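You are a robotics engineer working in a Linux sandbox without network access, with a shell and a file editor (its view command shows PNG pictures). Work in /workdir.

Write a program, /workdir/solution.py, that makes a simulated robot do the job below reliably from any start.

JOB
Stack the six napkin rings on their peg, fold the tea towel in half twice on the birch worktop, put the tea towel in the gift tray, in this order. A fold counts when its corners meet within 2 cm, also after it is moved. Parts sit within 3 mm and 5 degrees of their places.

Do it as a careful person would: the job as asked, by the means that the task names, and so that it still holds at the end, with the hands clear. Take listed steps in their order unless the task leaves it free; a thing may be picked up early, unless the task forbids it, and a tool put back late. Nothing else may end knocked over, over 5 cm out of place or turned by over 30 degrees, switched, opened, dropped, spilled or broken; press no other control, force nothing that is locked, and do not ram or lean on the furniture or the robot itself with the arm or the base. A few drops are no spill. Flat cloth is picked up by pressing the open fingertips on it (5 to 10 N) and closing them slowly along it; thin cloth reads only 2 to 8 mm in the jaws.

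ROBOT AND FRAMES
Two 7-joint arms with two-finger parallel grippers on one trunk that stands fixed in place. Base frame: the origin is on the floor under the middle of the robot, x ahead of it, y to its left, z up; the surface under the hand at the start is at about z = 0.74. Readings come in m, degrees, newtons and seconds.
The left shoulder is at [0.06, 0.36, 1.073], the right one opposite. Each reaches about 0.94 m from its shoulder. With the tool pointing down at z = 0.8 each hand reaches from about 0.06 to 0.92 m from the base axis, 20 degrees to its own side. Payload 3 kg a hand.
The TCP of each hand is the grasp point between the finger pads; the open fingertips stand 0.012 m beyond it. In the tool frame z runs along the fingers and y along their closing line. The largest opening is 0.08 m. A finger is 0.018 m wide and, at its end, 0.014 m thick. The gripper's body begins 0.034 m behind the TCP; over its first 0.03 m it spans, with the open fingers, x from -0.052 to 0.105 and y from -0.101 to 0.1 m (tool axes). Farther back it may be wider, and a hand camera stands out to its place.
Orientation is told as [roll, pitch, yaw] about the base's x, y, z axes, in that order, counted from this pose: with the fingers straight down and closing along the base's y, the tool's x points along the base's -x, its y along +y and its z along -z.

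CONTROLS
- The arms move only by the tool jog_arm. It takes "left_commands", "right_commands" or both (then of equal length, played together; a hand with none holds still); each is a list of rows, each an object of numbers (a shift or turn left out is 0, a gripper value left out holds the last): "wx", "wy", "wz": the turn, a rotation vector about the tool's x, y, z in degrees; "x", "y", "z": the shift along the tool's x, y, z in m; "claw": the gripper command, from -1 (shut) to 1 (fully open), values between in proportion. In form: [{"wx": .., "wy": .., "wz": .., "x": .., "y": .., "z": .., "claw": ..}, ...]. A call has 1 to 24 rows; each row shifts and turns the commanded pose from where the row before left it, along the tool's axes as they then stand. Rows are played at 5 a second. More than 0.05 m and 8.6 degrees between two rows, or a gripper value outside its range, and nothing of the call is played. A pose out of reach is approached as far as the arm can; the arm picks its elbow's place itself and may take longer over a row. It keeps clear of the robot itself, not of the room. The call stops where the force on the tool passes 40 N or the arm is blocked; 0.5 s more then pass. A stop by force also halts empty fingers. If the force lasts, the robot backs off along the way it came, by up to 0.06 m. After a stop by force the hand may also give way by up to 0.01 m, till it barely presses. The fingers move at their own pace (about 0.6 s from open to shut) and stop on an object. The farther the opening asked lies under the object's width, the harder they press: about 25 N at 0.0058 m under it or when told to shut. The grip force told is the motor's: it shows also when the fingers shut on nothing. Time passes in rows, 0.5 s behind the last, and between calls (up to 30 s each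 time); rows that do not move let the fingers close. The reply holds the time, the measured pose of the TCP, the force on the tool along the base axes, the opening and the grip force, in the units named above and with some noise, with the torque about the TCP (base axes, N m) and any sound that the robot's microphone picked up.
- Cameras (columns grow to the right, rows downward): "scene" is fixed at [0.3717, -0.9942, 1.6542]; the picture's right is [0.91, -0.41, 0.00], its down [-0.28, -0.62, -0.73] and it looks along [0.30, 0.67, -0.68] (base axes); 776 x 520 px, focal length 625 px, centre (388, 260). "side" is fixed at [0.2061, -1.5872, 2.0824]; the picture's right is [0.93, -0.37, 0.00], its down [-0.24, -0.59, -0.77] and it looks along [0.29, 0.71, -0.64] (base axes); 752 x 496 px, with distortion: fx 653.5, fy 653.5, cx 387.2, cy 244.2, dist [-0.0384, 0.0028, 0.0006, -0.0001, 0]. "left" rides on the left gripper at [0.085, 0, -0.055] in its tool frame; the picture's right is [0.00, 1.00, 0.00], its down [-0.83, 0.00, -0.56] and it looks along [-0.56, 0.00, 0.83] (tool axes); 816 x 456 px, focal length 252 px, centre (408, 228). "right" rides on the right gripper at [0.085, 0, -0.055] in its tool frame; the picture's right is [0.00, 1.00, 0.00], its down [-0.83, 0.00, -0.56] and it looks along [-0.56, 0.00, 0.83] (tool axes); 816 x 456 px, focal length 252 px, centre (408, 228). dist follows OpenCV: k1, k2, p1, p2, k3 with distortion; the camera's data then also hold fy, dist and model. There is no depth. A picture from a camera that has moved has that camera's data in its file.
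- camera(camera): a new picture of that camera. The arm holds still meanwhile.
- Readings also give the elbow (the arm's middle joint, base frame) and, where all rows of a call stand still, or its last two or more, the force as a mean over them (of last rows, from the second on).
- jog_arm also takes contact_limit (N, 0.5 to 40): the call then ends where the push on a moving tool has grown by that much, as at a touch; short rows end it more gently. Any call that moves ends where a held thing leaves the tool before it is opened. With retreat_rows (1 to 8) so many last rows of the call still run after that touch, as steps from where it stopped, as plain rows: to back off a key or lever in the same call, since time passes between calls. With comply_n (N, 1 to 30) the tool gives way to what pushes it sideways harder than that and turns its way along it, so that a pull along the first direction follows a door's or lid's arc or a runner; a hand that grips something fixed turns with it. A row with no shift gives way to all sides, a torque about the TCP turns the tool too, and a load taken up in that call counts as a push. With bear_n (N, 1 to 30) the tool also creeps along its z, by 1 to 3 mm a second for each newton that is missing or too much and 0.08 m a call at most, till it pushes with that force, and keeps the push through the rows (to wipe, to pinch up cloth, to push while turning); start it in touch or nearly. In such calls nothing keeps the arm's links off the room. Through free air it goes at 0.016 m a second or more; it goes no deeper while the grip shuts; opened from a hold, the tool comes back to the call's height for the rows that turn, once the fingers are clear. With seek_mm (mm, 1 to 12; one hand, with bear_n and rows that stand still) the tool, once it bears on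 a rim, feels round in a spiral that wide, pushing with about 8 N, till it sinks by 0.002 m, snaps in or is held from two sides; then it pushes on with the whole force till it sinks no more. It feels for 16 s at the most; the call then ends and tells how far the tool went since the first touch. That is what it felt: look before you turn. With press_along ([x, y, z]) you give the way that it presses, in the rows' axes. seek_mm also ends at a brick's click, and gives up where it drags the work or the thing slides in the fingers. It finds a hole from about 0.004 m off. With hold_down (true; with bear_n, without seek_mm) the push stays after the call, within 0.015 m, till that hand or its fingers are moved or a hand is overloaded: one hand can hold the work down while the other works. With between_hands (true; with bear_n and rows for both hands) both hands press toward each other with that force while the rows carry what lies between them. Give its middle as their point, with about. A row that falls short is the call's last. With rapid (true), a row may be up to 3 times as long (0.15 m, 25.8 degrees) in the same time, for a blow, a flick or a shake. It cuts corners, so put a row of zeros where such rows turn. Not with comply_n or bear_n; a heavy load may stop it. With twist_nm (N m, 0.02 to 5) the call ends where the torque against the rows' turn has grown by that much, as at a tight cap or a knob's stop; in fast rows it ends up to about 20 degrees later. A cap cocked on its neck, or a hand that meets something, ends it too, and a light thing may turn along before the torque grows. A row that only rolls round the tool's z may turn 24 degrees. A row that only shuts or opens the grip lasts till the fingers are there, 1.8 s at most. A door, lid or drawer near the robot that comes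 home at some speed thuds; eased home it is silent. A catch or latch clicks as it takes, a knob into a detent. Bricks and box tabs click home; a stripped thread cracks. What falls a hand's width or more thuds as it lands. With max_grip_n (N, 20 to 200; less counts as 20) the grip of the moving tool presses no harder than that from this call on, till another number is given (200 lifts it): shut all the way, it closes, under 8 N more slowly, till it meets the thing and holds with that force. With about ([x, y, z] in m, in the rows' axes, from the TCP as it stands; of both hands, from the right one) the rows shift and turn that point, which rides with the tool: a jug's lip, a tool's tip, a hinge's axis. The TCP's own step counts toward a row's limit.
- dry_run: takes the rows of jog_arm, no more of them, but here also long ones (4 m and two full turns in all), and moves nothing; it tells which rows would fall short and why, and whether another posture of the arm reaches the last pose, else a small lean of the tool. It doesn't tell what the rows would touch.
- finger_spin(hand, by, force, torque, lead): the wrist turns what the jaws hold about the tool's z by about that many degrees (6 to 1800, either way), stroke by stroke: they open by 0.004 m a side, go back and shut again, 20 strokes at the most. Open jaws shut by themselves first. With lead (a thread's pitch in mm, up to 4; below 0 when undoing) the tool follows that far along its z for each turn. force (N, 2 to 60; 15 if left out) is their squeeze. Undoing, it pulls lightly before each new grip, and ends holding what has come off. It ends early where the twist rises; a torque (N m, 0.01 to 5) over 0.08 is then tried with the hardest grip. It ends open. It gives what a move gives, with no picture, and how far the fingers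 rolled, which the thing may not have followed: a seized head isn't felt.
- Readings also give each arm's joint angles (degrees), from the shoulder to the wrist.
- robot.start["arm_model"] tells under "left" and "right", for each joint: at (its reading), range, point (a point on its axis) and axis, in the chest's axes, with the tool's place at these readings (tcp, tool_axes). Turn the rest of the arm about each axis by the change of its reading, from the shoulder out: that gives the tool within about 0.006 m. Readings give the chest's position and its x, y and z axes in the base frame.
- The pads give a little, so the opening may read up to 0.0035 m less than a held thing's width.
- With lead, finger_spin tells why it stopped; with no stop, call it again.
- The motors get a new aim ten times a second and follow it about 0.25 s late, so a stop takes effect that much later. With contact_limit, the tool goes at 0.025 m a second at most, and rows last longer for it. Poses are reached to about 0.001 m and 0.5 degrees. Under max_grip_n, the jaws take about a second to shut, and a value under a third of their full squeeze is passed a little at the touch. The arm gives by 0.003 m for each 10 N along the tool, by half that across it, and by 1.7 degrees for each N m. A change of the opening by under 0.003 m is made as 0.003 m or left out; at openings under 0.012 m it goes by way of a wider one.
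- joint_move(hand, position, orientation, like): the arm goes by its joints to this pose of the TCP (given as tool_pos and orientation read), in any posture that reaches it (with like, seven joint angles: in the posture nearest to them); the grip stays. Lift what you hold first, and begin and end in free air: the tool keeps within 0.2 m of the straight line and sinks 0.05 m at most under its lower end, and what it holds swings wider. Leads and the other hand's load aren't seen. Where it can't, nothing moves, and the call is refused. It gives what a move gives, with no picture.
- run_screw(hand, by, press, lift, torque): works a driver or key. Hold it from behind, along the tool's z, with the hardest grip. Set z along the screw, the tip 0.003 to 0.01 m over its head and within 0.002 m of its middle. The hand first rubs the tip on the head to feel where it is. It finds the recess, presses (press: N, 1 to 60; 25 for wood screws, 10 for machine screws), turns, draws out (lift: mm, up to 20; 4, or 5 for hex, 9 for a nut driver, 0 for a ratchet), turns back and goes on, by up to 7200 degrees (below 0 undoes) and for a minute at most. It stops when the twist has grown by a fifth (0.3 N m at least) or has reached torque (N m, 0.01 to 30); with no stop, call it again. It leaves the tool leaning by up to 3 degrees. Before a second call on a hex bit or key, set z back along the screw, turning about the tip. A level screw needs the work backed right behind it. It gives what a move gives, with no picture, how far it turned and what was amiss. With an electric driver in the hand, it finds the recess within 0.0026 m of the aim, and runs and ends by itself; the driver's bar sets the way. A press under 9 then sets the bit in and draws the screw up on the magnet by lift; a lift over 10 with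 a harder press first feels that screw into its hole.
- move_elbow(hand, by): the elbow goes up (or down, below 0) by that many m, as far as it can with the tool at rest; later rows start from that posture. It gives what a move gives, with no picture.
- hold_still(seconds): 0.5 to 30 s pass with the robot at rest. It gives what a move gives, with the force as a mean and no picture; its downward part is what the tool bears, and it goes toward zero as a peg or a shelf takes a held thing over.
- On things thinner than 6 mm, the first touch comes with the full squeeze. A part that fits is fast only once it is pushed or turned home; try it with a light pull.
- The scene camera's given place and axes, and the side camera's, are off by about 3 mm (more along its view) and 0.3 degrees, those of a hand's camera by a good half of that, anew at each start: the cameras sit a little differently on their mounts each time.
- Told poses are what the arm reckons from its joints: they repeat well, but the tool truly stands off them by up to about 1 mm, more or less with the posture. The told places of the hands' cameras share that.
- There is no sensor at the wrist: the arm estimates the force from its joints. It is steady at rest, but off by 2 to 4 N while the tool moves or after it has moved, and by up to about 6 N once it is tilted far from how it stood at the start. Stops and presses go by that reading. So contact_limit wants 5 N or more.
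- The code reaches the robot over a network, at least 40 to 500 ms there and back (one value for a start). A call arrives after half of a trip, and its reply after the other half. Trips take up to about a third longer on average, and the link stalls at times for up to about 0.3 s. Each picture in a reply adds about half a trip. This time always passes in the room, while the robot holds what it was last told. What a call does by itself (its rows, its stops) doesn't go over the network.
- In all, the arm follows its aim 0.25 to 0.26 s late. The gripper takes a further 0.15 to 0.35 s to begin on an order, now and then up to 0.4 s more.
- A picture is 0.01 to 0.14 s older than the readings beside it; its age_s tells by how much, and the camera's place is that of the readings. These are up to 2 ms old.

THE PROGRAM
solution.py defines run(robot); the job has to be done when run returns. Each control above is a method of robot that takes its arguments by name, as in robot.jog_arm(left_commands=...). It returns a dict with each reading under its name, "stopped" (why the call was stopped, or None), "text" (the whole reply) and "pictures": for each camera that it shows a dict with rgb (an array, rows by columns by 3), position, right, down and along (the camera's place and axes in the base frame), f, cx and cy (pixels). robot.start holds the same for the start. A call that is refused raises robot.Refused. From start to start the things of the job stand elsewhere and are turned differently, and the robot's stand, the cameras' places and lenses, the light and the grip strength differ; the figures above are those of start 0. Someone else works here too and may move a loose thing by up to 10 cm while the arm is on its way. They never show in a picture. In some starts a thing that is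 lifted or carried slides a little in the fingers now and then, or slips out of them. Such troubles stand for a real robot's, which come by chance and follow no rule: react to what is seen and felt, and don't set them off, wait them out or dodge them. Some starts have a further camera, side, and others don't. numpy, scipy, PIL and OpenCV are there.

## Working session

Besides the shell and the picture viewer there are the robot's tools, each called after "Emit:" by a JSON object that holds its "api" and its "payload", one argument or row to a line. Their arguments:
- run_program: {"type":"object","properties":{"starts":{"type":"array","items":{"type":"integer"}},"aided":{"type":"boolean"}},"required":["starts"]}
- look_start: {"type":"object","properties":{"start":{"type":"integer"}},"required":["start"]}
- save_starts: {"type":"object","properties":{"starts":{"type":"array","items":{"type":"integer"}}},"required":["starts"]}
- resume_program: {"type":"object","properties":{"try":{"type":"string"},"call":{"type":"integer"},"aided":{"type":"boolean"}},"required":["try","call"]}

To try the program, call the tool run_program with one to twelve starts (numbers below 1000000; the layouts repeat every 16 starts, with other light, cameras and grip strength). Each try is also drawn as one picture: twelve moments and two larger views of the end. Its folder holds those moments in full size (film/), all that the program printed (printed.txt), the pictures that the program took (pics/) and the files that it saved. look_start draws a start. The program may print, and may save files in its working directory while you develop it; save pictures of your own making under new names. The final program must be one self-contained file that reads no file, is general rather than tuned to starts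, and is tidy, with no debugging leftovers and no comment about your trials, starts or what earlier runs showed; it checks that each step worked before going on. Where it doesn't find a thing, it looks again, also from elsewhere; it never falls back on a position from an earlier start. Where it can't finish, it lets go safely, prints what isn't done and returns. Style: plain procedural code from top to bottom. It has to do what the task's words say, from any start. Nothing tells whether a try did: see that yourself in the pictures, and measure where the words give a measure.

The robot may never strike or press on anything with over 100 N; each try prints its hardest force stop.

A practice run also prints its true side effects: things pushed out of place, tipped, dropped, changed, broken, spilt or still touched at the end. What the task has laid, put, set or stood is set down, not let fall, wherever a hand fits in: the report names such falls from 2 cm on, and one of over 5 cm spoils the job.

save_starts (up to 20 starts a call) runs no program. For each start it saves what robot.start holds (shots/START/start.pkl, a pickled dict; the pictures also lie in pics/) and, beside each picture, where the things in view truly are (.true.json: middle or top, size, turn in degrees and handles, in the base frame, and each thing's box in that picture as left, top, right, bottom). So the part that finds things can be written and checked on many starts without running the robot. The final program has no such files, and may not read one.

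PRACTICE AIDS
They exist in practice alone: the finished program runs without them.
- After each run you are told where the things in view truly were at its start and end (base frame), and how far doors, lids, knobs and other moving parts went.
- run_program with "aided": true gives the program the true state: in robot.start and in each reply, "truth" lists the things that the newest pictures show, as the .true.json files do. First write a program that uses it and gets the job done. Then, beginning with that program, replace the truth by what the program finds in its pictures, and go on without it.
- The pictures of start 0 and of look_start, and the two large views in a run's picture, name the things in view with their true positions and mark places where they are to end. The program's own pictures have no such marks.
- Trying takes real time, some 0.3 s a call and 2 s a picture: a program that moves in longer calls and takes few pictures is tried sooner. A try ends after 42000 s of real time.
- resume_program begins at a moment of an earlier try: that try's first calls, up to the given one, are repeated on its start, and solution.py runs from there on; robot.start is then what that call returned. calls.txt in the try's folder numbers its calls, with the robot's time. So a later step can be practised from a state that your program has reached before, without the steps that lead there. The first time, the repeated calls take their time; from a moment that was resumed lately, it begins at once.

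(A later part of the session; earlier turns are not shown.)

```bash
cd /workdir && cat src/g_towel.py src/z_run.py src/dbg.py build.sh tools/show.sh
```

```text
# ---------------------------------------------------------------- freeing the towel

TUNE = dict(lean=60.0, off=-0.0035, depth=0.150, back=0.0)


def survey_worktop(cell):
    """Find the wall, the peg, its board and the tray; returns the towel."""
    views = look_down(cell, np.array([0.5, 0.14]))
    for place in ((0.6, 0.14), (0.7, 0.14), (0.58, 0.02)):
        views += look_down(cell, np.array(place))
        wall = worktop_edge(views[::2], 1)
        cell['peg'] = find_peg(views[-4::2], *RING_AREA, cell['stacked']) or cell['peg']
        cell['board'] = cell['peg'] and find_board(views, cell['peg'][0])
        if wall and cell['board'] is not None:
            break
    else:
        raise GiveUp('the peg on its board by the wall was not found')
    cell['wall'] = wall
    towel = find_cloth(views, cell['board'], TOWEL_SIZE, 0.0)
    see_tray(cell)
    return see_cloth(cell, towel['centre'] if towel else np.array(place), TOWEL_SIZE, 0.025)


def lift_peg(cell):
    """Raise the empty peg a few millimetres; returns the pose at which it was gripped, or None."""
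    for _ in range(3):
        travel(cell, {'left': [at_height(over_peg(cell), LOOK_HEIGHT), over_peg(cell)]}, width=0.08)
        if not check_peg(cell, look(cell, 'left')):
            continue
        foot, axis = cell['peg']
        grasp = pose(foot + (PEG_HEIGHT - 0.024) * axis)
        travel(cell, {'left': [backed_off(grasp, 0.045)]}, width=0.06)
        if move(cell, {'left': [grasp]}, step=0.01, contact_limit=8):
            set_opening(cell, ['left'], 0.0)
            if abs(opening(cell, 'left') - 2 * SHAFT_RADIUS) < 0.005:
                move(cell, {'left': [backed_off(grasp, 0.005)]}, step=0.003)
                return grasp
        set_opening(cell, ['left'], 0.06)
        rise(cell, ['left'], TRAVEL_HEIGHT)
    raise GiveUp('the peg cannot be lifted off the towel')


def set_peg_down(cell, grasp):
    move(cell, {'left': [backed_off(grasp, -0.002)]}, step=0.002, contact_limit=6)
    set_opening(cell, ['left'], 0.06)
    rise(cell, ['left'], TRAVEL_HEIGHT)


def under_peg(cell, towel):
    return inside(cell['peg'][0], rectangle_corners(towel['centre'], towel['yaw'], TOWEL_SIZE), FOOT_RADIUS + 0.012)


def free_towel(cell, towel):
    """Draw the towel lengthwise off the board, lifting the peg meanwhile if it stands on the towel."""
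    for _ in range(4):
        tray_edge, board_edge = free_stretch(cell)
        frame = turn2(towel['yaw'])
        right_edge = rectangle_corners(towel['centre'], towel['yaw'], TOWEL_SIZE)[:, 1].min()
        distance = min(towel['centre'][1] - (tray_edge + board_edge) / 2, right_edge - tray_edge - 0.01) / frame[1, 1]
        if distance < 0.02:
            return towel
        grasp = lift_peg(cell) if under_peg(cell, towel) and not cell['stacked'] else None
        start, end = ({'right': pose(with_height(towel['centre'] + frame @ [0, -0.19 - more], TOP), towel['yaw'] + 90)}
                      for more in (0.0, distance))
        drawn = slide(cell, towel, start, end)
        if grasp is not None:
            set_peg_down(cell, grasp)
        towel = see_cloth(cell, towel['centre'] - drawn * distance * frame[:, 1], TOWEL_SIZE, 0.025)
    raise GiveUp('the towel cannot be drawn off the board')


# ---------------------------------------------------------------- folding the towel

def work_line(cell):
    """The x along which the towel is folded: as near as the worktop's edge allows, so that both hands reach it."""
    return max(cell['near edge'] + 0.188, 0.535)


def square_towel(cell, towel):
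    """Draw the towel by its near edge to where both hands reach all of it, turning it square; returns it as seen there."""
    for _ in range(4):
        goal = np.array([work_line(cell), np.clip(np.mean(free_stretch(cell)), *(towel['centre'][1] + [-0.03, 0.03]))])
        if np.abs(towel['centre'] - goal).max() < 0.025 and abs(towel['yaw']) < 5:
            return towel if towel['miss'] < 0.005 else see_cloth(cell, towel['centre'], TOWEL_SIZE, 0.005)
        left_now = (towel['centre'] + turn2(towel['yaw']) @ [-0.14, 0])[1]
        left = np.clip(cell['peg'][0][1] - 0.15 - max(left_now, goal[1]), 0.09, 0.16)
        starts, ends = (abreast(with_height(centre + turn2(yaw) @ [-0.14, (left - 0.16) / 2], TOP), (left + 0.16) / 2, yaw, (0.0, 0.0))
                        for centre, yaw in ((towel['centre'], towel['yaw']), (goal, 0.0)))
        towel = see_cloth(cell, goal if slide(cell, towel, starts, ends) else towel['centre'], TOWEL_SIZE, 0.01)
    raise GiveUp('the towel cannot be laid square for folding')


def first_fold(cell, near):
    """Lift the towel by its middle line, so that its halves hang together, and lay it down again toward the right.

    The hands lean as the hems land, which keeps the upper half from coming out longer. Returns where the towel lies.
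    """
    half_gap, yaws = 0.138, (90.0, 90.0)
    for _ in range(3):
        towel = square_towel(cell, free_towel(cell, see_cloth(cell, near, TOWEL_SIZE, 0.025)))
        near, angle = towel['centre'] + turn2(towel['yaw']) @ [0, -0.001], towel['yaw'] - 90
        if take_pleat(cell, towel, abreast(with_height(near, TOP), half_gap, angle, yaws), 0.04, 7):
            break
    else:
        raise GiveUp('the towel cannot be picked up for the first fold')
    x, y = work_line(cell), min(free_stretch(cell)[1] - 0.03, cell['peg'][0][1] - 0.1, 0.205)
    lean, high = TUNE['lean'], TOP + 0.255
    lay = [(x, y - onward, TOP + height, -90, leaning) for onward, height, leaning in
           ((0.0, 0.24, lean), (0.095, 0.205, lean), (0.205, 0.12, 0.75 * lean), (0.265, 0.05, 10), (0.28, 0.027, 0))]
    carry(cell, [(*near, TOP + 0.014, angle, 0), (*near, high, angle, 0)], half_gap, yaws, 0.018)
    carry(cell, [(*near, high, angle, 0), (x, y, high, -90, lean), lay[0]], half_gap, yaws, 0.012)
    cell['now'] = cell['robot'].hold_still(seconds=1.5)
    carry(cell, lay, half_gap, yaws, 0.018)
    release_crease(cell, 0.02, (0.0, -0.03, 0.0))
    return np.array([x, y - 0.185])


def second_fold(cell, near):
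    """The same across the first fold, laid down away from the robot. Returns where the towel lies."""
    half_gap, yaws = 0.088, (-90.0, 90.0)
    for _ in range(3):
        towel = see_cloth(cell, near, HALF_SIZE, 0.012)
        if towel['miss'] > 0.03:
            raise GiveUp('the halves of the towel do not meet after the first fold')
        far, close = towel['corners'][2:]
        angle = np.degrees(np.arctan2(*(far - close)[::-1]))
        near = (far + close) / 2 + turn2(angle) @ [TUNE['off'], -0.025 - half_gap]
        if take_pleat(cell, towel, abreast(with_height(near, TOP), half_gap, angle, yaws), 0.08, 10):
            break
    else:
        raise GiveUp('the towel cannot be picked up for the second fold')
    x, y, high = work_line(cell) - 0.125, near[1], TOP + 0.185
    lay = [(x + onward, y, TOP + height, 0, 0) for onward, height in ((0.0, 0.185), (0.12, 0.14), (0.23, 0.06), (0.27, 0.025))]
    carry(cell, [(*near, TOP + 0.014, angle, 0), (*near, high, angle, 0), lay[0]], half_gap, yaws, 0.014)
    cell['now'] = cell['robot'].hold_still(seconds=1.0)
    carry(cell, lay, half_gap, yaws, 0.016)
    release_crease(cell, 0.035, (0.035, 0.0, 0.005))
    return np.array([x + 0.2, y])


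# ---------------------------------------------------------------- putting the towel in the tray

def see_packet(cell, near, heading):
    """The folded towel as the right hand sees it; its yaw points from its hems to its last crease."""
    rise(cell, ['right'], TRAVEL_HEIGHT)
    for shift in ((-0.09, 0.05), (-0.12, 0.0), (-0.05, -0.06)):
        travel(cell, {'right': [pose((*(near + shift), LOOK_HEIGHT - 0.03))]}, width=0.08)
        views = [look(cell, 'right')]
        packet = find_cloth(views, cell['board'], PACKET_SIZE, heading)
        if packet and np.linalg.norm(packet['centre'] - near) < 0.08:
            return packet
        near = packet['centre'] if packet else near
    raise GiveUp('the folded towel was not found')


def lay_before_tray(cell, packet):
    """Slide the folded towel until its last crease faces the tray's long wall; returns it as seen there."""
    for _ in range(4):
        see_tray(cell)
        centre, heading = cell['tray'][0], cell['tray'][1] - 90
        goal = centre - 0.275 * turn2(heading)[:, 0]
        if np.linalg.norm(packet['centre'] - goal) < 0.018 and abs(packet['yaw'] - heading) < 7:
            return packet
        start, end = ({'right': pose(with_height(middle - 0.01 * turn2(yaw)[:, 0], TOP), yaw)}
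                      for middle, yaw in ((packet['centre'], packet['yaw']), (goal, heading)))
        if slide(cell, packet, start, end):
            packet = see_packet(cell, goal, heading)
        else:
            packet = see_packet(cell, packet['centre'], packet['yaw'])
    raise GiveUp('the folded towel cannot be slid to the tray')


def put_in_tray(cell, packet):
    """Take the folded towel by its last crease and draw it over the tray's wall and down into it."""
    travel(cell, {'left': [pose((0.55, 0.3, LOOK_HEIGHT))]})
    for depth in TUNE['depth'] - np.array([0.0, 0.006, 0.012, 0.018]):
        packet = lay_before_tray(cell, packet)
        offsets = (packet['outline'] - packet['centre']) @ turn2(packet['yaw'])
        hems = np.median(offsets[(np.abs(offsets[:, 1]) < 0.08) & (offsets[:, 0] < -0.04), 0])
        spot = packet['centre'] + turn2(packet['yaw']) @ [hems + depth + 0.0225, 0]
        place = {'right': pose(with_height(spot, TOP), packet['yaw'] + 90)}
        if hover(cell, place, 0.045, packet) and press(cell, place, 9) and pinch(cell, ['right'], 9, 1):
            break
        set_opening(cell, ['right'], 0.03)
        packet = see_packet(cell, packet['centre'], packet['yaw'])
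    else:
        raise GiveUp('the folded towel cannot be picked up')
    centre, heading = cell['tray'][0], cell['tray'][1] - 90
    ahead, last = turn2(heading)[:, 0], depth - 0.078
    path = [pose(with_height(centre + onward * ahead, TOP + height), heading + 90, TUNE['back'] * share * ahead)
            for onward, height, share in ((-0.09, 0.06, 1), (last - 0.05, 0.05, 1), (last, 0.028, 0))]
    draw(cell, {'right': [at_height(hand_pose(cell, 'right'), TOP + 0.06)] + path}, step=0.01)
    set_opening(cell, ['right'], 0.03)
    settle_in_tray(cell)


def settle_in_tray(cell):
    """Check that all of the towel lies inside the tray, and draw it to the middle if it does not."""
    for _ in range(3):
        see_tray(cell)
        centre, heading = cell['tray'][0], cell['tray'][1] - 90
        packet = see_packet(cell, centre, heading)
        if inside(packet['corners'], rectangle_corners(*cell['tray'], TRAY_SIZE), 0.0).all():
            return
        start, end = ({'right': pose(with_height(middle, TOP), yaw)}
                      for middle, yaw in ((packet['centre'], packet['yaw']), (centre, heading)))
        if not inside(packet['centre'], rectangle_corners(*cell['tray'], TRAY_SIZE), -0.06):
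            break
        slide(cell, packet, start, end)
    raise GiveUp('the towel does not lie wholly inside the tray')


# ---------------------------------------------------------------- the job

def let_go(cell):
    """Set down whatever the hands hold, open them and draw them up."""
    holding = [hand for hand in HANDS if 0.001 < opening(cell, hand) < 0.05 and cell['now'][hand + '_grip_force'] > 5]
    if holding:
        move(cell, {hand: [at_height(hand_pose(cell, hand), TOP + 0.022)] for hand in holding}, contact_limit=6)
        set_opening(cell, holding, 0.06)
    for hand in HANDS:
        now = hand_pose(cell, hand)
        move(cell, {hand: [at_height(now, max(now[2], TRAVEL_HEIGHT))]}, step=0.02)


def run(robot):
    cell = {'robot': robot, 'now': robot.start, 'mount': {'left': [], 'right': []},
            'wall': np.inf, 'near edge': None, 'board': None, 'tray': None, 'peg': None, 'stacked': 0, 'rings': []}
    to_do = ['stacking the rings', 'folding the towel', 'putting the towel in the tray']
    try:
        travel(cell, {'right': [pose((0.5, -0.2, LOOK_HEIGHT))]})
        free_towel(cell, survey_worktop(cell))

        travel(cell, {'right': [pose((0.48, -0.35, LOOK_HEIGHT))]})
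        stack_rings(cell)
        to_do.pop(0)

        towel = survey_worktop(cell)
        packet = see_cloth(cell, second_fold(cell, first_fold(cell, towel['centre'])), PACKET_SIZE, 0.025)
        if packet['miss'] > 0.04:
            raise GiveUp('the corners of the towel do not meet after the second fold')
        to_do.pop(0)

        put_in_tray(cell, packet)
        print('Done: the rings are on the peg and the folded towel lies in the tray.')
    except (GiveUp, robot.Refused) as trouble:
        let_go(cell)
        print('Not done: %s, because %s.' % (', '.join(to_do), trouble))


# ======== debug layer (development only)
import pickle, time, traceback
DBG = {'log': [], 'truth': None, 'n': 0}
np.set_printoptions(suppress=True, precision=4, linewidth=200)
class Proxy:
    def __init__(self, robot):
        self.r = robot; self.start = robot.start; self.Refused = robot.Refused
        DBG['truth'] = robot.start.get('truth'); DBG['last'] = robot.start
    def __getattr__(self, name):
        f = getattr(self.r, name)
        def g(**kw):
            r = f(**kw); DBG['n'] += 1
            if r.get('truth'): DBG['truth'] = r['truth']
            if 'left_tool_pos' in r: DBG['last'] = r
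            DBG['log'].append((DBG['n'], name, {k: v for k, v in kw.items() if 'commands' not in k}, {k: v for k, v in r.items() if k not in ('pictures',)}))
            if r.get('stopped'): say('STOP', name, {k: v for k, v in kw.items() if 'commands' not in k}, r['stopped'], r.get('left_tool_pos'), r.get('left_force'), r.get('right_tool_pos'), r.get('right_force'))
            if name == 'joint_move': say('joint_move', r['left_joint angles'])
            if 'leant' in r.get('text', ''): say('LEANT', [l for l in r['text'].splitlines() if 'leant' in l])
            if 'sound' in r.get('text', ''): say('SOUND', [l for l in r['text'].splitlines() if 'sound' in l])
            return r
        return g
def say(*a):
    with open('dbg.txt', 'a') as f: print('[%d t=%.0f]' % (DBG['n'], DBG['last']['t']), *a, file=f)
def truth(name): return [t for t in (DBG['truth'] or []) if t['name'] == name]
def wrap(name, after=None, before=None):
    f = globals().get(name)
    if f is None: return
    def g(*a, **k):
        if before: before(*a, **k)
        r = f(*a, **k)
        if after: after(r, *a, **k)
        return r
    globals()[name] = g
def mm(v): return np.round(np.asarray(v) * 1000, 1).tolist()
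def ring_txt(ring):
    T = truth('napkin ring'); s = '%s tilt %.0f q%.2f' % (np.round(ring[0], 3), angle_between(ring[1], UP), ring[2] if len(ring) > 2 else 0)
    if T:
        t = min(T, key=lambda t: np.linalg.norm(ring[0] - t['centre'])); s += ' err %s true tilt %s' % (mm(ring[0] - t['centre']), t['tilt'])
    return s
def peg_txt(peg):
    if peg is None: return 'None'
    T = truth('wooden peg'); s = '%s tilt %.1f' % (np.round(peg[0], 4), angle_between(peg[1], UP))
    if T: s += ' err %s true tilt %s' % (mm(peg[0] + peg[1] * .0695 - T[0]['centre']), T[0]['tilt'])
    return s
def _survey(r, cell):
    say('survey', len(cell['ring views']), 'views; edges', cell['near edge'], cell['wall'], 'stacked', cell['stacked'], 'peg', peg_txt(cell['peg']), 'mount', [mm(e) for e in cell['mount']['left'][-2:]])
    for g in cell['rings']: say('    ', ring_txt(g))
wrap('survey_rings', _survey)
wrap('choose_grasp', lambda r, cell, ring, like=None: say('grasp', ring_txt(ring), '->', np.round(r, 3), np.round(foresee(cell, [entry_for(r), r]), 3)))
wrap('pick_ring', lambda r, cell, ring: say('picked', None if r is None else (mm(r[0]), np.round(r[1], 2)), 'w', opening(cell, 'left'), 'elbow', cell['now']['left_elbow']))
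def _inhand(r, cell, held):
    now = hand_pose(cell, 'left'); A = axes_of(now)
    say('in hand', None if r[1] is None else (mm(r[1][0]), np.round(r[1][1], 2), ring_txt((now[:3] + A @ r[1][0], A @ r[1][1]))))
wrap('look_in_hand', _inhand)
wrap('fit_peg', lambda r, views, foot, axis, stacked, reach: DBG.__setitem__('pegq', r[2]) or (reach < .0025 and say('   low peg', peg_txt(r), 'q%.2f' % r[2])))
wrap('check_peg', lambda r, cell, view: say('peg', r, peg_txt(cell['peg']), 'q%.2f' % DBG['pegq']))
wrap('count_stacked', lambda r, view, peg: say('count', r))
def tw_txt():
    t = truth('tea towel')
    if not t: return 'no truth'
    t = t[0]; C = np.array(t['own_corners']); D = [round(1000*np.linalg.norm(C[i]-C[j])) for i, j in ((0,1),(2,3),(0,3),(1,2),(0,2),(1,3))]
    return '%s top %s d %s' % (np.round(C*1000).astype(int).tolist(), t['top_z'], D)
import os
START = int(os.getcwd().split('start')[-1].split('_')[0]) if 'start' in os.getcwd() else 0
def aided(): return DBG['truth'] is not None
def snap(cell, cam='scene'): cell['robot'].camera(camera=cam)
def true_corners(cell, cam='scene'):
    if not aided(): return None
    if cam: snap(cell, cam)
    t = truth('tea towel')
    return np.array(t[0]['own_corners']) if t else None
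def ints(v): return np.round(np.asarray(v) * 1000).astype(int).tolist()
def stage(cell, tag):
    C = true_corners(cell)
    if C is None: return say(tag, 'w', mm([opening(cell, h) for h in HANDS]))
    L, R = hand_pose(cell, 'left')[:3], hand_pose(cell, 'right')[:3]; u = unit((L - R)[:2]); v = np.array([u[1], -u[0]])
    say(tag, 'across', ints((C[:, :2] - L[:2]) @ v), 'along', ints((C[:, :2] - L[:2]) @ u), 'z', ints(C[:, 2] - .74), 'w', mm([opening(cell, h) for h in HANDS]))
def rel(cell, tag, heading, cam='scene'):
    C = true_corners(cell, cam)
    if C is None: return
    q = (C[:, :2] - C[:, :2].mean(0)) @ turn2(heading)
    say('REL', tag, 'long', ints(-q[:, 0]), 'side', ints(q[:, 1]), 'max', round(1000 * max(np.linalg.norm(a - b) for a in C for b in C)), 'top', round(truth('tea towel')[0]['top_z'] * 1000 - 740))
def cloth_txt(r): return '%s yaw %.1f miss %.0f' % (ints(r['centre']), r['yaw'], 1000 * r['miss'])
wrap('see_cloth', lambda r, cell, near, size, *a: say('see', ints(size), cloth_txt(r), ints(r['corners']), 'true', tw_txt()))
wrap('see_packet', lambda r, cell, near, heading: say('packet', cloth_txt(r), 'near', ints(near), round(heading)))
wrap('see_tray', lambda r, cell: say('tray', ints(cell['tray'][0]), cell['tray'][1], [(t['top'], t['yaw']) for t in truth('gift tray') if 'top' in t]))
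wrap('survey_worktop', lambda r, cell: say('worktop board', ints(cell['board'].mean(0)), 'peg', peg_txt(cell['peg'])))
wrap('bare_share', lambda r, views, corners: say('bare %.3f' % r))
wrap('lift_peg', lambda r, cell: say('peg lifted', opening(cell, 'left'), cell['now']['left_force']))
wrap('press', lambda r, cell, places, force: r or say('PRESS failed', [hand_pose(cell, h) for h in places]))
wrap('move', lambda r, cell, paths, **k: r or say('SHORT', {h: np.round(p[-1] - hand_pose(cell, h), 3).tolist() for h, p in paths.items()}, k, cell['now']['left_joint angles']))
def _pinch(r, cell, hands, force, drift):
    if len(hands) == 2:
        stage(cell, 'pinch%d' % (1 + (force > 8)))
        if force > 8 and aided(): snap(cell, 'left')
    else: say('grip', r, mm(opening(cell, 'right')))
wrap('pinch', _pinch)
def _fold1(r, cell, near):
    C = true_corners(cell)
    if C is not None: say('PAIR c0-c3', ints(C[0, :2] - C[3, :2]), 'c1-c2', ints(C[1, :2] - C[2, :2]))
wrap('first_fold', _fold1)
wrap('second_fold', lambda r, cell, near: rel(cell, 'free', 0))
wrap('settle_in_tray', lambda r, cell: rel(cell, 'end', cell['tray'][1] - 90, None))

_run = run
def run(robot):
    t0 = time.time(); say('CFG', TUNE) if not DBG.__setitem__('last', robot.start) else 0
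    try: _run(Proxy(robot))
    except Exception:
        say(traceback.format_exc()); print("crashed")
    finally:
        say('end, real time', time.time() - t0); pickle.dump(DBG['log'], open('log.pkl', 'wb'))
#!/bin/sh
cd /workdir
cat src/[a-z]_*.py > solution.py
if [ "$1" != final ]; then cat src/dbg.py >> solution.py; fi
if [ -n "$2" ]; then cat $2 >> solution.py; fi
python3 -c "import ast;ast.parse(open('solution.py').read())"; wc -l solution.py
#!/bin/sh
for d in /workdir/runs/$1_*; do echo == ${d##*_start}; grep -E "${2:-CFG|pinch2|hang2|REL|STOP|PAIR|Error|GiveUp:}" $d/dbg.txt | sed -E 's/^\[[0-9]+ t=[0-9]+\] +//; s/ d \[[^]]*\]//; s/,//g' | cut -c1-${3:-140}; done
```

```bash
cd /workdir && cat src/f_cloth.py src/c_flat.py
```

```text
# ---------------------------------------------------------------- seeing and handling cloth

LOOK_HEIGHT, HOVER_HEIGHT, CLEAR_HEIGHT, TOUCH_HEIGHT = 1.08, TOP + 0.12, TOP + 0.05, TOP + 0.018
HALF_SIZE, PACKET_SIZE = TOWEL_SIZE * [1, 0.5], TOWEL_SIZE * 0.5


def abreast(middle, half_gap, angle, yaws, lean=0.0):
    """Poses of both hands either side of a point; at angle zero the left hand is on the left."""
    aside, ahead = with_height(turn2(angle) @ [0, half_gap], 0.0), turn2(angle) @ [lean, 0]
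    return {'left': pose(middle + aside, angle + yaws[0], ahead), 'right': pose(middle - aside, angle + yaws[1], ahead)}


def look_down(cell, centre):
    """Views from both hands, side by side over a place."""
    rise(cell, HANDS, TRAVEL_HEIGHT)
    straighten(cell)
    middle = with_height(np.clip(centre - [0.085, 0], [0.42, -0.12], [0.66, 0.14]), LOOK_HEIGHT)
    goal = abreast(middle, 0.15, 0.0, (0.0, 0.0))
    parted = {hand: at_height(hand_pose(cell, hand), LOOK_HEIGHT) for hand in HANDS}
    gap = max(0.3 - (parted['left'][1] - parted['right'][1]), 0.0)
    parted['left'][1] += gap / 2
    parted['right'][1] -= gap / 2
    travel(cell, {hand: [parted[hand], goal[hand]] for hand in HANDS}, width=0.08)
    return [look(cell, hand) for hand in HANDS]


def see_cloth(cell, near, size, tolerance, heading=0.0):
    """The towel, expected at that size near a place; looks from elsewhere if its corners do not fit the size."""
    found = []
    for shift in ((0.0, 0.0), (0.0, 0.03), (-0.04, -0.04), (0.04, 0.0)):
        cloth = find_cloth(look_down(cell, near + shift), cell['board'], size, heading)
        if cloth is None:
            continue
        if cloth['miss'] < tolerance and np.linalg.norm(cloth['centre'] - near) < 0.08:
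            return cloth
        found.append(cloth)
        near = cloth['centre']
    if not found:
        raise GiveUp('the towel was not found lying flat at %d x %d cm' % tuple(100 * size))
    return min(found, key=lambda cloth: cloth['miss'])


def see_tray(cell):
    rise(cell, ['right'], TRAVEL_HEIGHT)
    views = []
    for place in ((0.45, -0.38), (0.55, -0.45), (0.42, -0.25)):
        travel(cell, {'right': [pose((*place, LOOK_HEIGHT))]}, width=0.08)
        views.append(look(cell, 'right'))
        cell['tray'] = find_tray(views)
        if cell['tray']:
            return
    raise GiveUp('the gift tray was not found')


def free_stretch(cell):
    """The y of the tray's left edge and of the board's right edge, between which the worktop is free."""
    return rectangle_corners(*cell['tray'], TRAY_SIZE)[:, 1].max(), cell['board'][:, 1].min()


def hover(cell, places, width, cloth):
    """Bring hands from high up to just above their places; returns whether the cloth still lies as it was seen."""
    paths = {}
    for hand, place in places.items():
        now = hand_pose(cell, hand)
        paths[hand] = [np.array([place[0], now[1], now[2] - 0.04, *place[3:]]), at_height(place, HOVER_HEIGHT)]
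    travel(cell, paths, width=width)
    return bare_share([look(cell, hand) for hand in places], cloth['corners']) < 0.04


def press(cell, places, force):
    """Set the fingertips on the cloth and bear on it; returns whether they got down to it."""
    travel(cell, {hand: [at_height(place, CLEAR_HEIGHT)] for hand, place in places.items()}, step=0.03)
    move(cell, {hand: [at_height(place, TOUCH_HEIGHT)] for hand, place in places.items()}, step=0.01, contact_limit=12)
    play(cell, {hand: [{}] * 6 for hand in places}, bear_n=force)
    return all(hand_pose(cell, hand)[2] < TOP + 0.026 for hand in places)


def slide(cell, cloth, starts, ends):
    """Draw the cloth along the worktop under open fingertips; returns whether it was there to be drawn."""
    there = hover(cell, starts, 0.08, cloth) and press(cell, starts, 5)
    if there:
        move(cell, {hand: [at_height(end, hand_pose(cell, hand)[2])] for hand, end in ends.items()}, step=0.01, bear_n=5)
    rise(cell, ends, HOVER_HEIGHT)
    return there


def holds_cloth(cell, hands):
    return all(0.001 < opening(cell, hand) < 0.014 for hand in hands)


def pinch(cell, hands, force, drift=0.0):
    """Close the fingers slowly along the cloth; a drift of 1 or -1 keeps one of them on its spot."""
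    for _ in range(4):
        rows = []
        for gap in np.arange(max(opening(cell, hand) for hand in hands) - 0.006, 0.011, -0.006):
            rows += [{'y': 0.003 * drift}] * abs(drift) + [{'claw': claw_for(gap)}]
        if not play(cell, {hand: rows + [{'claw': -1.0}, {}] for hand in hands}, bear_n=force):
            break
    return holds_cloth(cell, hands)


def take_pleat(cell, cloth, places, width, force):
    """Gather a pleat in both hands; if that fails, smooth it out again and return False."""
    if not (hover(cell, places, width, cloth) and press(cell, places, force)):
        return False
    if pinch(cell, HANDS, force, 0):
        return True
    rows = [{'claw': claw_for(gap)} for gap in np.arange(width, 0.012, -0.008)[::-1]]
    play(cell, {hand: rows for hand in HANDS}, bear_n=force)
    return False


def draw(cell, paths, step=0.04):
    """Move hands that hold the towel through their poses, going on after a stop as long as they hold it."""
    for _ in range(3):
        arrived = move(cell, paths, step=step)
        if not holds_cloth(cell, paths):
            raise GiveUp('the towel slipped out of the fingers')
        if arrived:
            return
        hand, path = next(iter(paths.items()))
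        reached = np.linalg.norm(np.array(path)[:, :3] - hand_pose(cell, hand)[:3], axis=1).argmin()
        paths = {hand: path[reached:] for hand, path in paths.items()}
    raise GiveUp('the towel cannot be carried to its place (%s)' % cell['now']['stopped'])


def carry(cell, stations, half_gap, yaws, step):
    """Move both hands as if joined by a bar, through stations (x, y, z, angle, lean)."""
    stations = np.array(stations, float)
    way = []
    for begin, end in zip(stations[:-1], stations[1:]):
        length = np.linalg.norm((end - begin) * [1, 1, 1, np.radians(1.5 * half_gap), 0.003])
        way += [abreast(one[:3], half_gap, one[3], yaws, one[4]) for one in np.linspace(begin, end, int(length / step) + 2)[1:]]
    draw(cell, {hand: [poses[hand] for poses in way] for hand in HANDS})


def release_crease(cell, width, onward):
    """Open the fingers and take them off the crease in the direction of laying."""
    set_opening(cell, HANDS, width)
    beyond = {hand: hand_pose(cell, hand) + pose(onward) for hand in HANDS}
    travel(cell, {hand: [place, at_height(place, TOP + 0.06)] for hand, place in beyond.items()}, step=0.012)


# ---------------------------------------------------------------- finding the flat things

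WORK_AREA = (0.2, -0.75), (1.0, 0.75)
CORNER_SIGNS = np.array([[-1, -1], [1, -1], [1, 1], [-1, 1]])       # near right, then anticlockwise


def birch_map(view):
    return (np.abs(view['red']) < 0.08) & (view['pale'] < 0.13) & (view['light'] > -0.4)


def board_map(view):
    return (view['pale'] > 0.2) & (view['light'] < 0.0) & (view['red'] < 0.15)


def cloth_map(view):
    """One for the white cloth and its stripes, falling to zero for the worktop."""
    return np.clip(np.maximum(view['pale'] / 0.28, view['red'] / 0.35), 0, 1)


def rim_map(view):
    """Where wood or card is darker than the wood or card around it, as at the tray's walls."""
    brown = (view['pale'] < 0.15) & (view['red'] < 0.2)
    closed = cv2.morphologyEx(np.where(brown, np.minimum(view['light'], 0.1), -2), cv2.MORPH_CLOSE, np.ones((41, 41), np.uint8))
    return np.clip((closed - view['light']) / 0.35, 0, 1) * brown


def from_above(views, grid, make_map, unseen, agreed=False):
    """A map at the places of a grid: its mean over the views that see the place, or the least of them."""
    values = []
    for view in views:
        pixels = project(view, grid)
        values.append(np.ma.array(sample(make_map(view).astype(np.float32), pixels), mask=~in_sight(view, pixels)))
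    values = np.ma.stack(values)
    return (values.min(axis=0) if agreed else values.mean(axis=0)).filled(unseen).astype(np.float32)


def worktop_edge(views, axis):
    """The x of the worktop's near edge (axis 0) or the y of its left edge, where the wall stands (axis 1), or None."""
    grid = plane_grid((0.1, 0.0), (0.8, 0.95), 0.005, TOP)
    birch = from_above(views, grid, birch_map, np.nan)
    known, birch = ~np.isnan(birch), np.nan_to_num(birch)
    inward = (1, -1)[axis]
    step = (np.roll(birch, -2 * inward, axis) - np.roll(birch, 2 * inward, axis)) * np.roll(known, -2, axis) * np.roll(known, 2, axis)
    profile = ndimage.uniform_filter1d(step.sum(axis=1 - axis), 4)[4:-4]
    strong = np.flatnonzero((profile == ndimage.maximum_filter1d(profile, 9)) & (profile > 0.6 * profile.max()))
    return grid[0, 0, axis] + 0.005 * (4 + strong[::inward][0]) if profile.max() > 15 else None


def match_rectangle(values, grid, size, yaws, bands, allowed=True):
    """Centre, yaw and score of the rectangle that fits a map best.

    Each band (inner margin, outer margin, weight) adds the map's mean between two outlines.
    """
    step = grid[1, 0, 0] - grid[0, 0, 0]
    half = int((np.hypot(*size) / 2 + 0.05) / step)
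    offsets = np.moveaxis(np.mgrid[-half:half + 1, -half:half + 1], 0, -1) * step
    best = None, None, -np.inf
    for yaw in yaws:
        outside = (np.abs(offsets @ turn2(yaw)) - np.asarray(size) / 2).max(axis=-1)
        masks = [np.clip(0.5 + np.minimum(outside - inner, outer - outside) / step, 0, 1) for inner, outer, _ in bands]
        kernel = sum(band[2] * mask / mask.sum() for band, mask in zip(bands, masks))
        score = np.where(allowed, cv2.filter2D(values, -1, kernel, borderType=cv2.BORDER_CONSTANT), -np.inf)
        if score.max() > best[2]:
            best = grid[np.unravel_index(score.argmax(), score.shape)][:2], float(yaw), float(score.max())
    return best


def rectangle_corners(centre, yaw, size):
    return centre + CORNER_SIGNS * size / 2 @ turn2(yaw).T


def find_board(views, peg_foot):
    """The corners of the ring board at the peg, or None."""
    grid = plane_grid(*WORK_AREA, 0.005, BOARD_TOP)
    values = from_above(views, grid, board_map, 0.0) - from_above(views, grid, birch_map, 0.0)
    centre, yaw, score = match_rectangle(values, grid, BOARD_SIZE, range(-90, 90, 5), [(-1, 0, 0.5), (0, 0.03, -0.5)],
                                         allowed=np.linalg.norm(grid - peg_foot, axis=2) < 0.22)
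    return rectangle_corners(centre, yaw, BOARD_SIZE) if score > 0.25 else None


def find_tray(views):
    """Centre of the tray and the yaw of its long side, or None."""
    grid = plane_grid(*WORK_AREA, 0.004, TOP + TRAY_HEIGHT / 2)
    bands = [(-0.01, 0.006, 1.0), (-0.05, -0.02, -1.0)]
    centre, yaw, score = match_rectangle(from_above(views, grid, rim_map, 0.0), grid, TRAY_SIZE, range(-90, 90, 2), bands)
    return (centre, yaw) if score > 0.25 else None


def inside(points, corners, margin):
    """Which points lie within a margin of a convex outline, whose corners run anticlockwise."""
    sides = unit(np.roll(corners, -1, axis=0) - corners)
    inward = sides[:, ::-1] * [-1, 1]
    return (points[..., :2] @ inward.T - (corners * inward).sum(axis=1) > -margin).all(axis=-1)


def cloth_from_above(views, grid, board, unseen):
    """The cloth map without glare, which differs between views, and without the board, which is darker."""
    on_board = inside(grid, board, 0.02) * from_above(views, grid, board_map, 0.0)
    return from_above(views, grid, cloth_map, unseen, agreed=True) * (1 - on_board)


def cloth_outline(views, board, centre, yaw, size):
    """The outline of the cloth that lies about a rectangle, as points on the worktop."""
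    reach = np.hypot(*size) / 2 + 0.05
    grid = plane_grid(centre - reach, centre + reach, 0.001, TOP + 0.002)
    near = inside(grid, rectangle_corners(centre, yaw, size), 0.04)
    cloth = cloth_from_above(views, grid, board, 0.0)
    mask = ndimage.binary_fill_holes((cloth > 0.55) & near).astype(np.uint8)
    contours = cv2.findContours(cv2.morphologyEx(mask, cv2.MORPH_OPEN, np.ones((3, 3), np.uint8)),
                                cv2.RETR_EXTERNAL, cv2.CHAIN_APPROX_NONE)[0]
    if not contours:
        return None
    columns, rows = max(contours, key=cv2.contourArea)[:, 0].T
    return grid[rows, columns, :2]


def outline_corners(points, yaw):
    """The four points of an outline that stand out farthest along the diagonals."""
    along = points @ turn2(yaw) @ CORNER_SIGNS.T
    weights = np.exp((along - along.max(axis=0)) / 0.0007)
    return weights.T @ points / weights.sum(axis=0)[:, None] + 0.001 * CORNER_SIGNS @ turn2(yaw).T


def fit_rectangle(corners, size):
    """Centre and yaw of the rectangle through four corners, or the best three, and how far it misses them."""
    model = CORNER_SIGNS * size / 2
    fits = []
    for chosen in ([0, 1, 2, 3], *map(list, itertools.combinations(range(4), 3))):
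        seen, own = corners[chosen], model[chosen]
        cross = (own - own.mean(axis=0)).T @ (seen - seen.mean(axis=0))
        yaw = np.degrees(np.arctan2(cross[0, 1] - cross[1, 0], np.trace(cross)))
        centre = seen.mean(axis=0) - turn2(yaw) @ own.mean(axis=0)
        fits.append((centre, yaw, np.linalg.norm(rectangle_corners(centre, yaw, size)[chosen] - seen, axis=1).max()))
    return fits[0] if fits[0][2] < 0.004 else min(fits, key=lambda fit: fit[2])


def find_cloth(views, board, size, heading):
    """A cloth of that size, turned within 45 degrees of a heading, or None.

    Gives its centre, yaw, outline and corners, and how far the corners miss the size.
    """
    grid = plane_grid(*WORK_AREA, 0.005, TOP + 0.002)
    values = 2 * cloth_from_above(views, grid, board, 0.5) - 1
    centre, yaw, score = match_rectangle(values, grid, size, heading + np.arange(-45, 46, 3), [(-1, 0, 0.5), (0, 0.03, -0.5)],
                                         allowed=grid[..., 0] < 0.84)
    points = cloth_outline(views, board, centre, yaw, size) if score > 0.5 else None
    if points is None:
        return None
    corners = outline_corners(points, yaw)
    fitted_centre, fitted_yaw, miss = fit_rectangle(corners, size)
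    if miss < 0.012:
        centre, yaw = fitted_centre, fitted_yaw
    else:
        corners = corners if miss < 0.03 else rectangle_corners(centre, yaw, size)
    return {'centre': centre, 'yaw': yaw, 'outline': points, 'corners': corners, 'miss': miss}


def bare_share(views, corners):
    """How much of what is seen well inside a cloth's corners shows the bare worktop."""
    grid = plane_grid(corners.min(axis=0), corners.max(axis=0), 0.003, TOP + 0.002)
    birch = from_above(views, grid, birch_map, np.nan)
    seen = inside(grid, corners, -0.02) & ~np.isnan(birch)
    bare = ndimage.binary_opening(seen & (np.nan_to_num(birch) > 0.4), np.ones((3, 3)))
    return bare.sum() / max(seen.sum(), 1)
```

```bash
cd /workdir && cat src/e_rings.py
```

```text
# ---------------------------------------------------------------- stacking the rings

TRAVEL_HEIGHT = BOARD_TOP + PEG_HEIGHT + 0.06
RING_OPENING = 0.064
RING_AREA = (0.22, -0.08), (0.82, 0.7)
SURVEY_POSES = [pose((0.38, 0.38, 1.0), lean=(8, 0)), pose((0.53, 0.3, 1.0)),
                pose((0.66, 0.36, 1.0)), pose((0.48, 0.14, 1.0), lean=(8, 0))]


def survey_rings(cell):
    """Find the peg, count the rings on it and find the loose ones; look from more places if some are missing."""
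    rise(cell, ['left'], TRAVEL_HEIGHT)
    views = cell['ring views'] = []
    for place in SURVEY_POSES:
        straighten(cell)
        travel(cell, {'left': [place]}, width=0.08)
        views.append(look(cell, 'left'))
        if len(views) < 2:
            continue
        cell['near edge'] = cell['near edge'] or worktop_edge(views, 0)
        cell['peg'] = find_peg(views, *RING_AREA, cell['stacked'])
        if cell['peg'] is None or cell['near edge'] is None:
            continue
        foot = cell['peg'][0]
        cell['stacked'] = count_stacked(max(views[:2], key=lambda view: np.linalg.norm(view['position'] - foot)), cell['peg'])
        loose = [ring for ring in find_rings(views, *RING_AREA) if np.linalg.norm((ring[0] - foot)[:2]) > 0.04]
        cell['rings'] = loose[:RING_COUNT - cell['stacked']]
        if len(cell['rings']) + cell['stacked'] == RING_COUNT and all(ring[2] > 0.65 for ring in cell['rings']):
            return
    if cell['peg'] is None or cell['near edge'] is None:
        raise GiveUp('the peg on the worktop was not found')
    if not cell['rings']:
        raise GiveUp('%d of the rings were not found' % (RING_COUNT - cell['stacked']))


def box_distance(points, boxes):
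    """The distance of each point from the nearest of some boxes, below zero inside one."""
    beyond = np.maximum(boxes[:, None, 0] - points, points - boxes[:, None, 1])
    return (np.linalg.norm(np.maximum(beyond, 0), axis=2) + np.minimum(beyond.max(axis=2), 0)).min(axis=0)


def ring_grasps(cell, ring, like):
    """Poses for gripping a ring with the pads flat on its sides, each with its cost, the roomiest and easiest first."""
    centre, axis = ring[:2]
    foot, peg_axis = cell['peg']
    spokes = with_height([turn2(angle)[0] for angle in range(0, 360, 15)], 0.0)
    heights = np.arange(0.02, PEG_HEIGHT - 0.01, 0.01)
    shaft = foot + heights[:, None] * peg_axis
    girth = np.where(heights < FOOT_HEIGHT + RING_HEIGHT * cell['stacked'] + 0.01, RING_RADIUS + 0.002, SHAFT_RADIUS)
    rims = [foot + FOOT_RADIUS * spokes + FOOT_HEIGHT * UP]
    rims += [other[0] + RING_RADIUS * spokes @ swing(UP, other[1]).T + 0.009 * other[1]
             for other in cell['rings'] if other is not ring]
    rims = np.concatenate(rims)
    inner, outer = RING_OPENING / 2, RING_OPENING / 2 + 0.018
    boxes = np.concatenate([HAND_BOXES, [[[-0.01, inner, -0.3], [0.01, outer, TIP]],
                                         [[-0.01, -outer, -0.3], [0.01, -inner, TIP]]]])
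    corners = np.array([[box[i, 0], box[j, 1], box[1, 2]] for box in boxes for i in (0, 1) for j in (0, 1)])
    ranked = []
    for yaw, pitch in itertools.product(range(-150, 101, 10), range(-45, 46, 5)):
        axes = swing(UP, axis) @ Rotation.from_euler('yz', [pitch, yaw], degrees=True).as_matrix() @ FINGERS_DOWN
        along = axes[:, 2]
        tips = corners[8:] * [0.9, 0.9, 1] @ axes.T
        shy = max((-0.0065 - (tips @ axis).min()) / -(along @ axis), (TOP + 0.007 - centre[2] - tips[:, 2].min()) / -along[2])
        place = centre - min(shy, 0.011) * along
        hand_up = -along
        wanting = [0.014 - (box_distance((shaft - place) @ axes, boxes) - girth).min(),
                   0.007 - box_distance((rims - place) @ axes, boxes).min(),
                   BOARD_TOP + 0.008 - (place[2] + corners[:8] @ axes[2]).min(),
                   max((place + 0.3 * hand_up)[1] + 0.09, (place[1] + corners @ axes[1]).max() + 0.015) - cell['wall'] + 0.008]
        cost = 2000 * np.maximum(wanting, 0).sum() + 0.12 * abs(pitch) + 0.02 * abs(yaw)
        cost += 0.25 * abs(np.degrees(np.arcsin(axes[2, 1]))) + 0.05 * angle_between(hand_up, UP)
        grasp = pose_of(place, axes)
        if like is not None:
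            cost += 0.06 * np.linalg.norm(grasp[3:] - like[3:])
        ranked.append((cost, grasp))
    return sorted(ranked, key=lambda pair: pair[0])


def entry_for(grasp):
    return backed_off(grasp, (TRAVEL_HEIGHT - grasp[2]) / -axes_of(grasp)[2, 2])


def ring_in_hand(ring, grasp):
    """A ring's centre and axis in the axes of a hand that has closed on it."""
    return (ring[0] - grasp[:3]) @ axes_of(grasp) * [1, 0, 1], ring[1] @ axes_of(grasp)


def choose_grasp(cell, ring, like=None):
    """The best grasp, counting also the room that the arm has on its whole way to the ring and on to the peg."""
    best = np.inf, None
    for cost, grasp in ring_grasps(cell, ring, like):
        if cost >= best[0]:
            break
        threading = [threading_pose(cell, ring_in_hand(ring, grasp), height) for height in (0.18, 0.11)]
        wall_room, joint_room = foresee(cell, [entry_for(grasp), grasp, entry_for(grasp), over_peg(cell), *threading])
        cost += 2000 * max(0.025 - wall_room, 0) + 4 * max(4 - joint_room, 0)
        best = min(best, (cost, grasp), key=lambda pair: pair[0])
    return best[1]


def pick_ring(cell, ring):
    """Look at a ring from close by and lift it; returns its centre and axis in the hand, or None."""
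    grasp = choose_grasp(cell, ring)
    path = [entry_for(grasp), backed_off(grasp, 0.065)]
    for _ in range(3):
        if not move(cell, {'left': path}, width=RING_OPENING):
            return None
        view = look(cell, 'left')
        seen = fit_lying_ring([view], ring[0], [ring[1], UP], 0.004)
        if seen[2] < 0.65:
            return None
        if np.linalg.norm(seen[0] - ring[0]) < 0.004:
            seen = fit_lying_ring([view, view] + cell['ring views'], seen[0], [seen[1], ring[1], UP], 0.002)
        cell['rings'] = [seen if other is ring else other for other in cell['rings']]
        ring, before = seen, grasp
        grasp = choose_grasp(cell, ring, like=before)
        if np.linalg.norm(grasp[:3] - before[:3]) < 0.007 and np.linalg.norm(grasp[3:] - before[3:]) < 13:
            break
        path = [entry_for(before), entry_for(grasp), backed_off(grasp, 0.065)]
    move(cell, {'left': [backed_off(grasp, 0.05), backed_off(grasp, 0.02)]}, step=0.02)
    move(cell, {'left': [grasp]}, step=0.01, contact_limit=8)
    reached = hand_pose(cell, 'left')
    if np.linalg.norm(reached[:3] - grasp[:3]) > 0.007:
        return None
    set_opening(cell, ['left'], 0.0)
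    if abs(opening(cell, 'left') - 0.045) > 0.004:
        set_opening(cell, ['left'], RING_OPENING)
        return None
    cell['rings'] = [other for other in cell['rings'] if other is not ring]
    cell['picked at'] = grasp
    move(cell, {'left': [backed_off(grasp, 0.02), entry_for(grasp)]}, step=0.03)
    return ring_in_hand(ring, reached)


def holds_ring(cell):
    return opening(cell, 'left') > 0.035


def look_in_hand(cell, held):
    """A view, and the ring's centre and axis in the hand as it shows them (None if it does not)."""
    view, now = look(cell, 'left'), hand_pose(cell, 'left')
    axes = axes_of(now)
    centre, axis, quality = fit_held_ring(view, now[:3] + axes @ held[0], axes @ held[1], axes)
    return view, ((centre - now[:3]) @ axes, axis @ axes) if quality > 0.6 else None


def over_peg(cell):
    """The upright pose from which the left camera sees the whole peg past a held ring."""
    return pose(with_height(cell['peg'][0] + [0.015, 0, 0], TRAVEL_HEIGHT + 0.005))


def check_peg(cell, view):
    """Measure the peg anew; returns False if it is no longer where it was."""
    foot, axis, quality = fit_peg([view], *cell['peg'], cell['stacked'], 0.003)
    if quality > 0.7:
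        cell['peg'] = foot, axis
        return True
    cell['peg'] = find_peg([view], *RING_AREA, cell['stacked']) or cell['peg']
    return False


def threading_pose(cell, held, height):
    """The pose that holds the ring on the peg's axis with its middle that high above the peg's foot."""
    foot, axis = cell['peg']
    axes = swing(FINGERS_DOWN @ held[1], axis) @ FINGERS_DOWN
    return pose_of(foot + height * axis - axes @ held[0], axes)


def thread_ring(cell, held):
    """Bring the held ring over the peg, lower it as far as the hand can follow, and let it go there."""
    above = PEG_HEIGHT + RING_HEIGHT / 2 + 0.008
    for attempt in range(6):
        if not holds_ring(cell):
            return
        rise(cell, ['left'], TRAVEL_HEIGHT)
        move(cell, {'left': [over_peg(cell) - pose((0.04 * (attempt % 3 == 2), 0, 0))]}, step=0.035)
        if not holds_ring(cell):
            return
        view, seen = look_in_hand(cell, held)
        held = seen or held
        if not check_peg(cell, view):
            continue
        ready = threading_pose(cell, held, above)
        move(cell, {'left': [threading_pose(cell, held, above + 0.025), ready]}, step=0.02)
        if not holds_ring(cell):
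            return
        view, seen = look_in_hand(cell, held)
        held = seen or held
        foot, _, quality = fit_peg([view], *cell['peg'], cell['stacked'], 0.002)
        better = threading_pose(cell, held, above)
        if quality < 0.4 or np.linalg.norm(foot - cell['peg'][0]) > 0.005 or np.linalg.norm(better[:3] - ready[:3]) > 0.006:
            continue
        slant = -axes_of(better)[:, 2] @ cell['peg'][1]
        palm_stop = PEG_HEIGHT - SHAFT_RADIUS - (PALM + held[0][2] - SHAFT_RADIUS - 0.004) / slant
        seat = FOOT_HEIGHT + RING_HEIGHT * (cell['stacked'] + 0.5) + 0.001
        lowest = threading_pose(cell, held, max(palm_stop, seat))
        move(cell, {'left': [better, lowest]}, step=0.008, contact_limit=6)
        now = hand_pose(cell, 'left')
        threaded = (now[:3] + axes_of(now) @ held[0] - cell['peg'][0]) @ cell['peg'][1] < PEG_HEIGHT - 0.01
        if threaded:
            set_opening(cell, ['left'], RING_OPENING)
        move(cell, {'left': [threading_pose(cell, held, above + 0.02)]}, step=0.025)
        if threaded:
            return
    put_ring_back(cell)


def put_ring_back(cell):
    grasp = cell['picked at']
    rise(cell, ['left'], TRAVEL_HEIGHT)
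    travel(cell, {'left': [entry_for(grasp), backed_off(grasp, 0.03)]}, step=0.03)
    move(cell, {'left': [grasp]}, step=0.01, contact_limit=6)
    set_opening(cell, ['left'], RING_OPENING)


def stack_rings(cell):
    for _ in range(RING_COUNT + 10):
        if not cell['rings']:
            survey_rings(cell)
        if cell['stacked'] == RING_COUNT:
            return
        straighten(cell)
        ring = min(cell['rings'], key=lambda one: np.linalg.norm(one[0] - cell['peg'][0]))
        held = pick_ring(cell, ring)
        if held is None:
            cell['rings'] = []
            continue
        thread_ring(cell, held)
        rise(cell, ['left'], TRAVEL_HEIGHT - 0.03)
        travel(cell, {'left': [over_peg(cell) - pose((0.06, 0, 0))]}, width=0.08)
        view = look(cell, 'left')
        cell['stacked'] += 1
        if not check_peg(cell, view) or count_stacked(view, cell['peg']) != cell['stacked']:
            cell['rings'] = []
        elif cell['stacked'] == RING_COUNT:
            return
        cell['stacked'] = min(cell['stacked'], RING_COUNT)
    raise GiveUp('the rings could not all be stacked')
```

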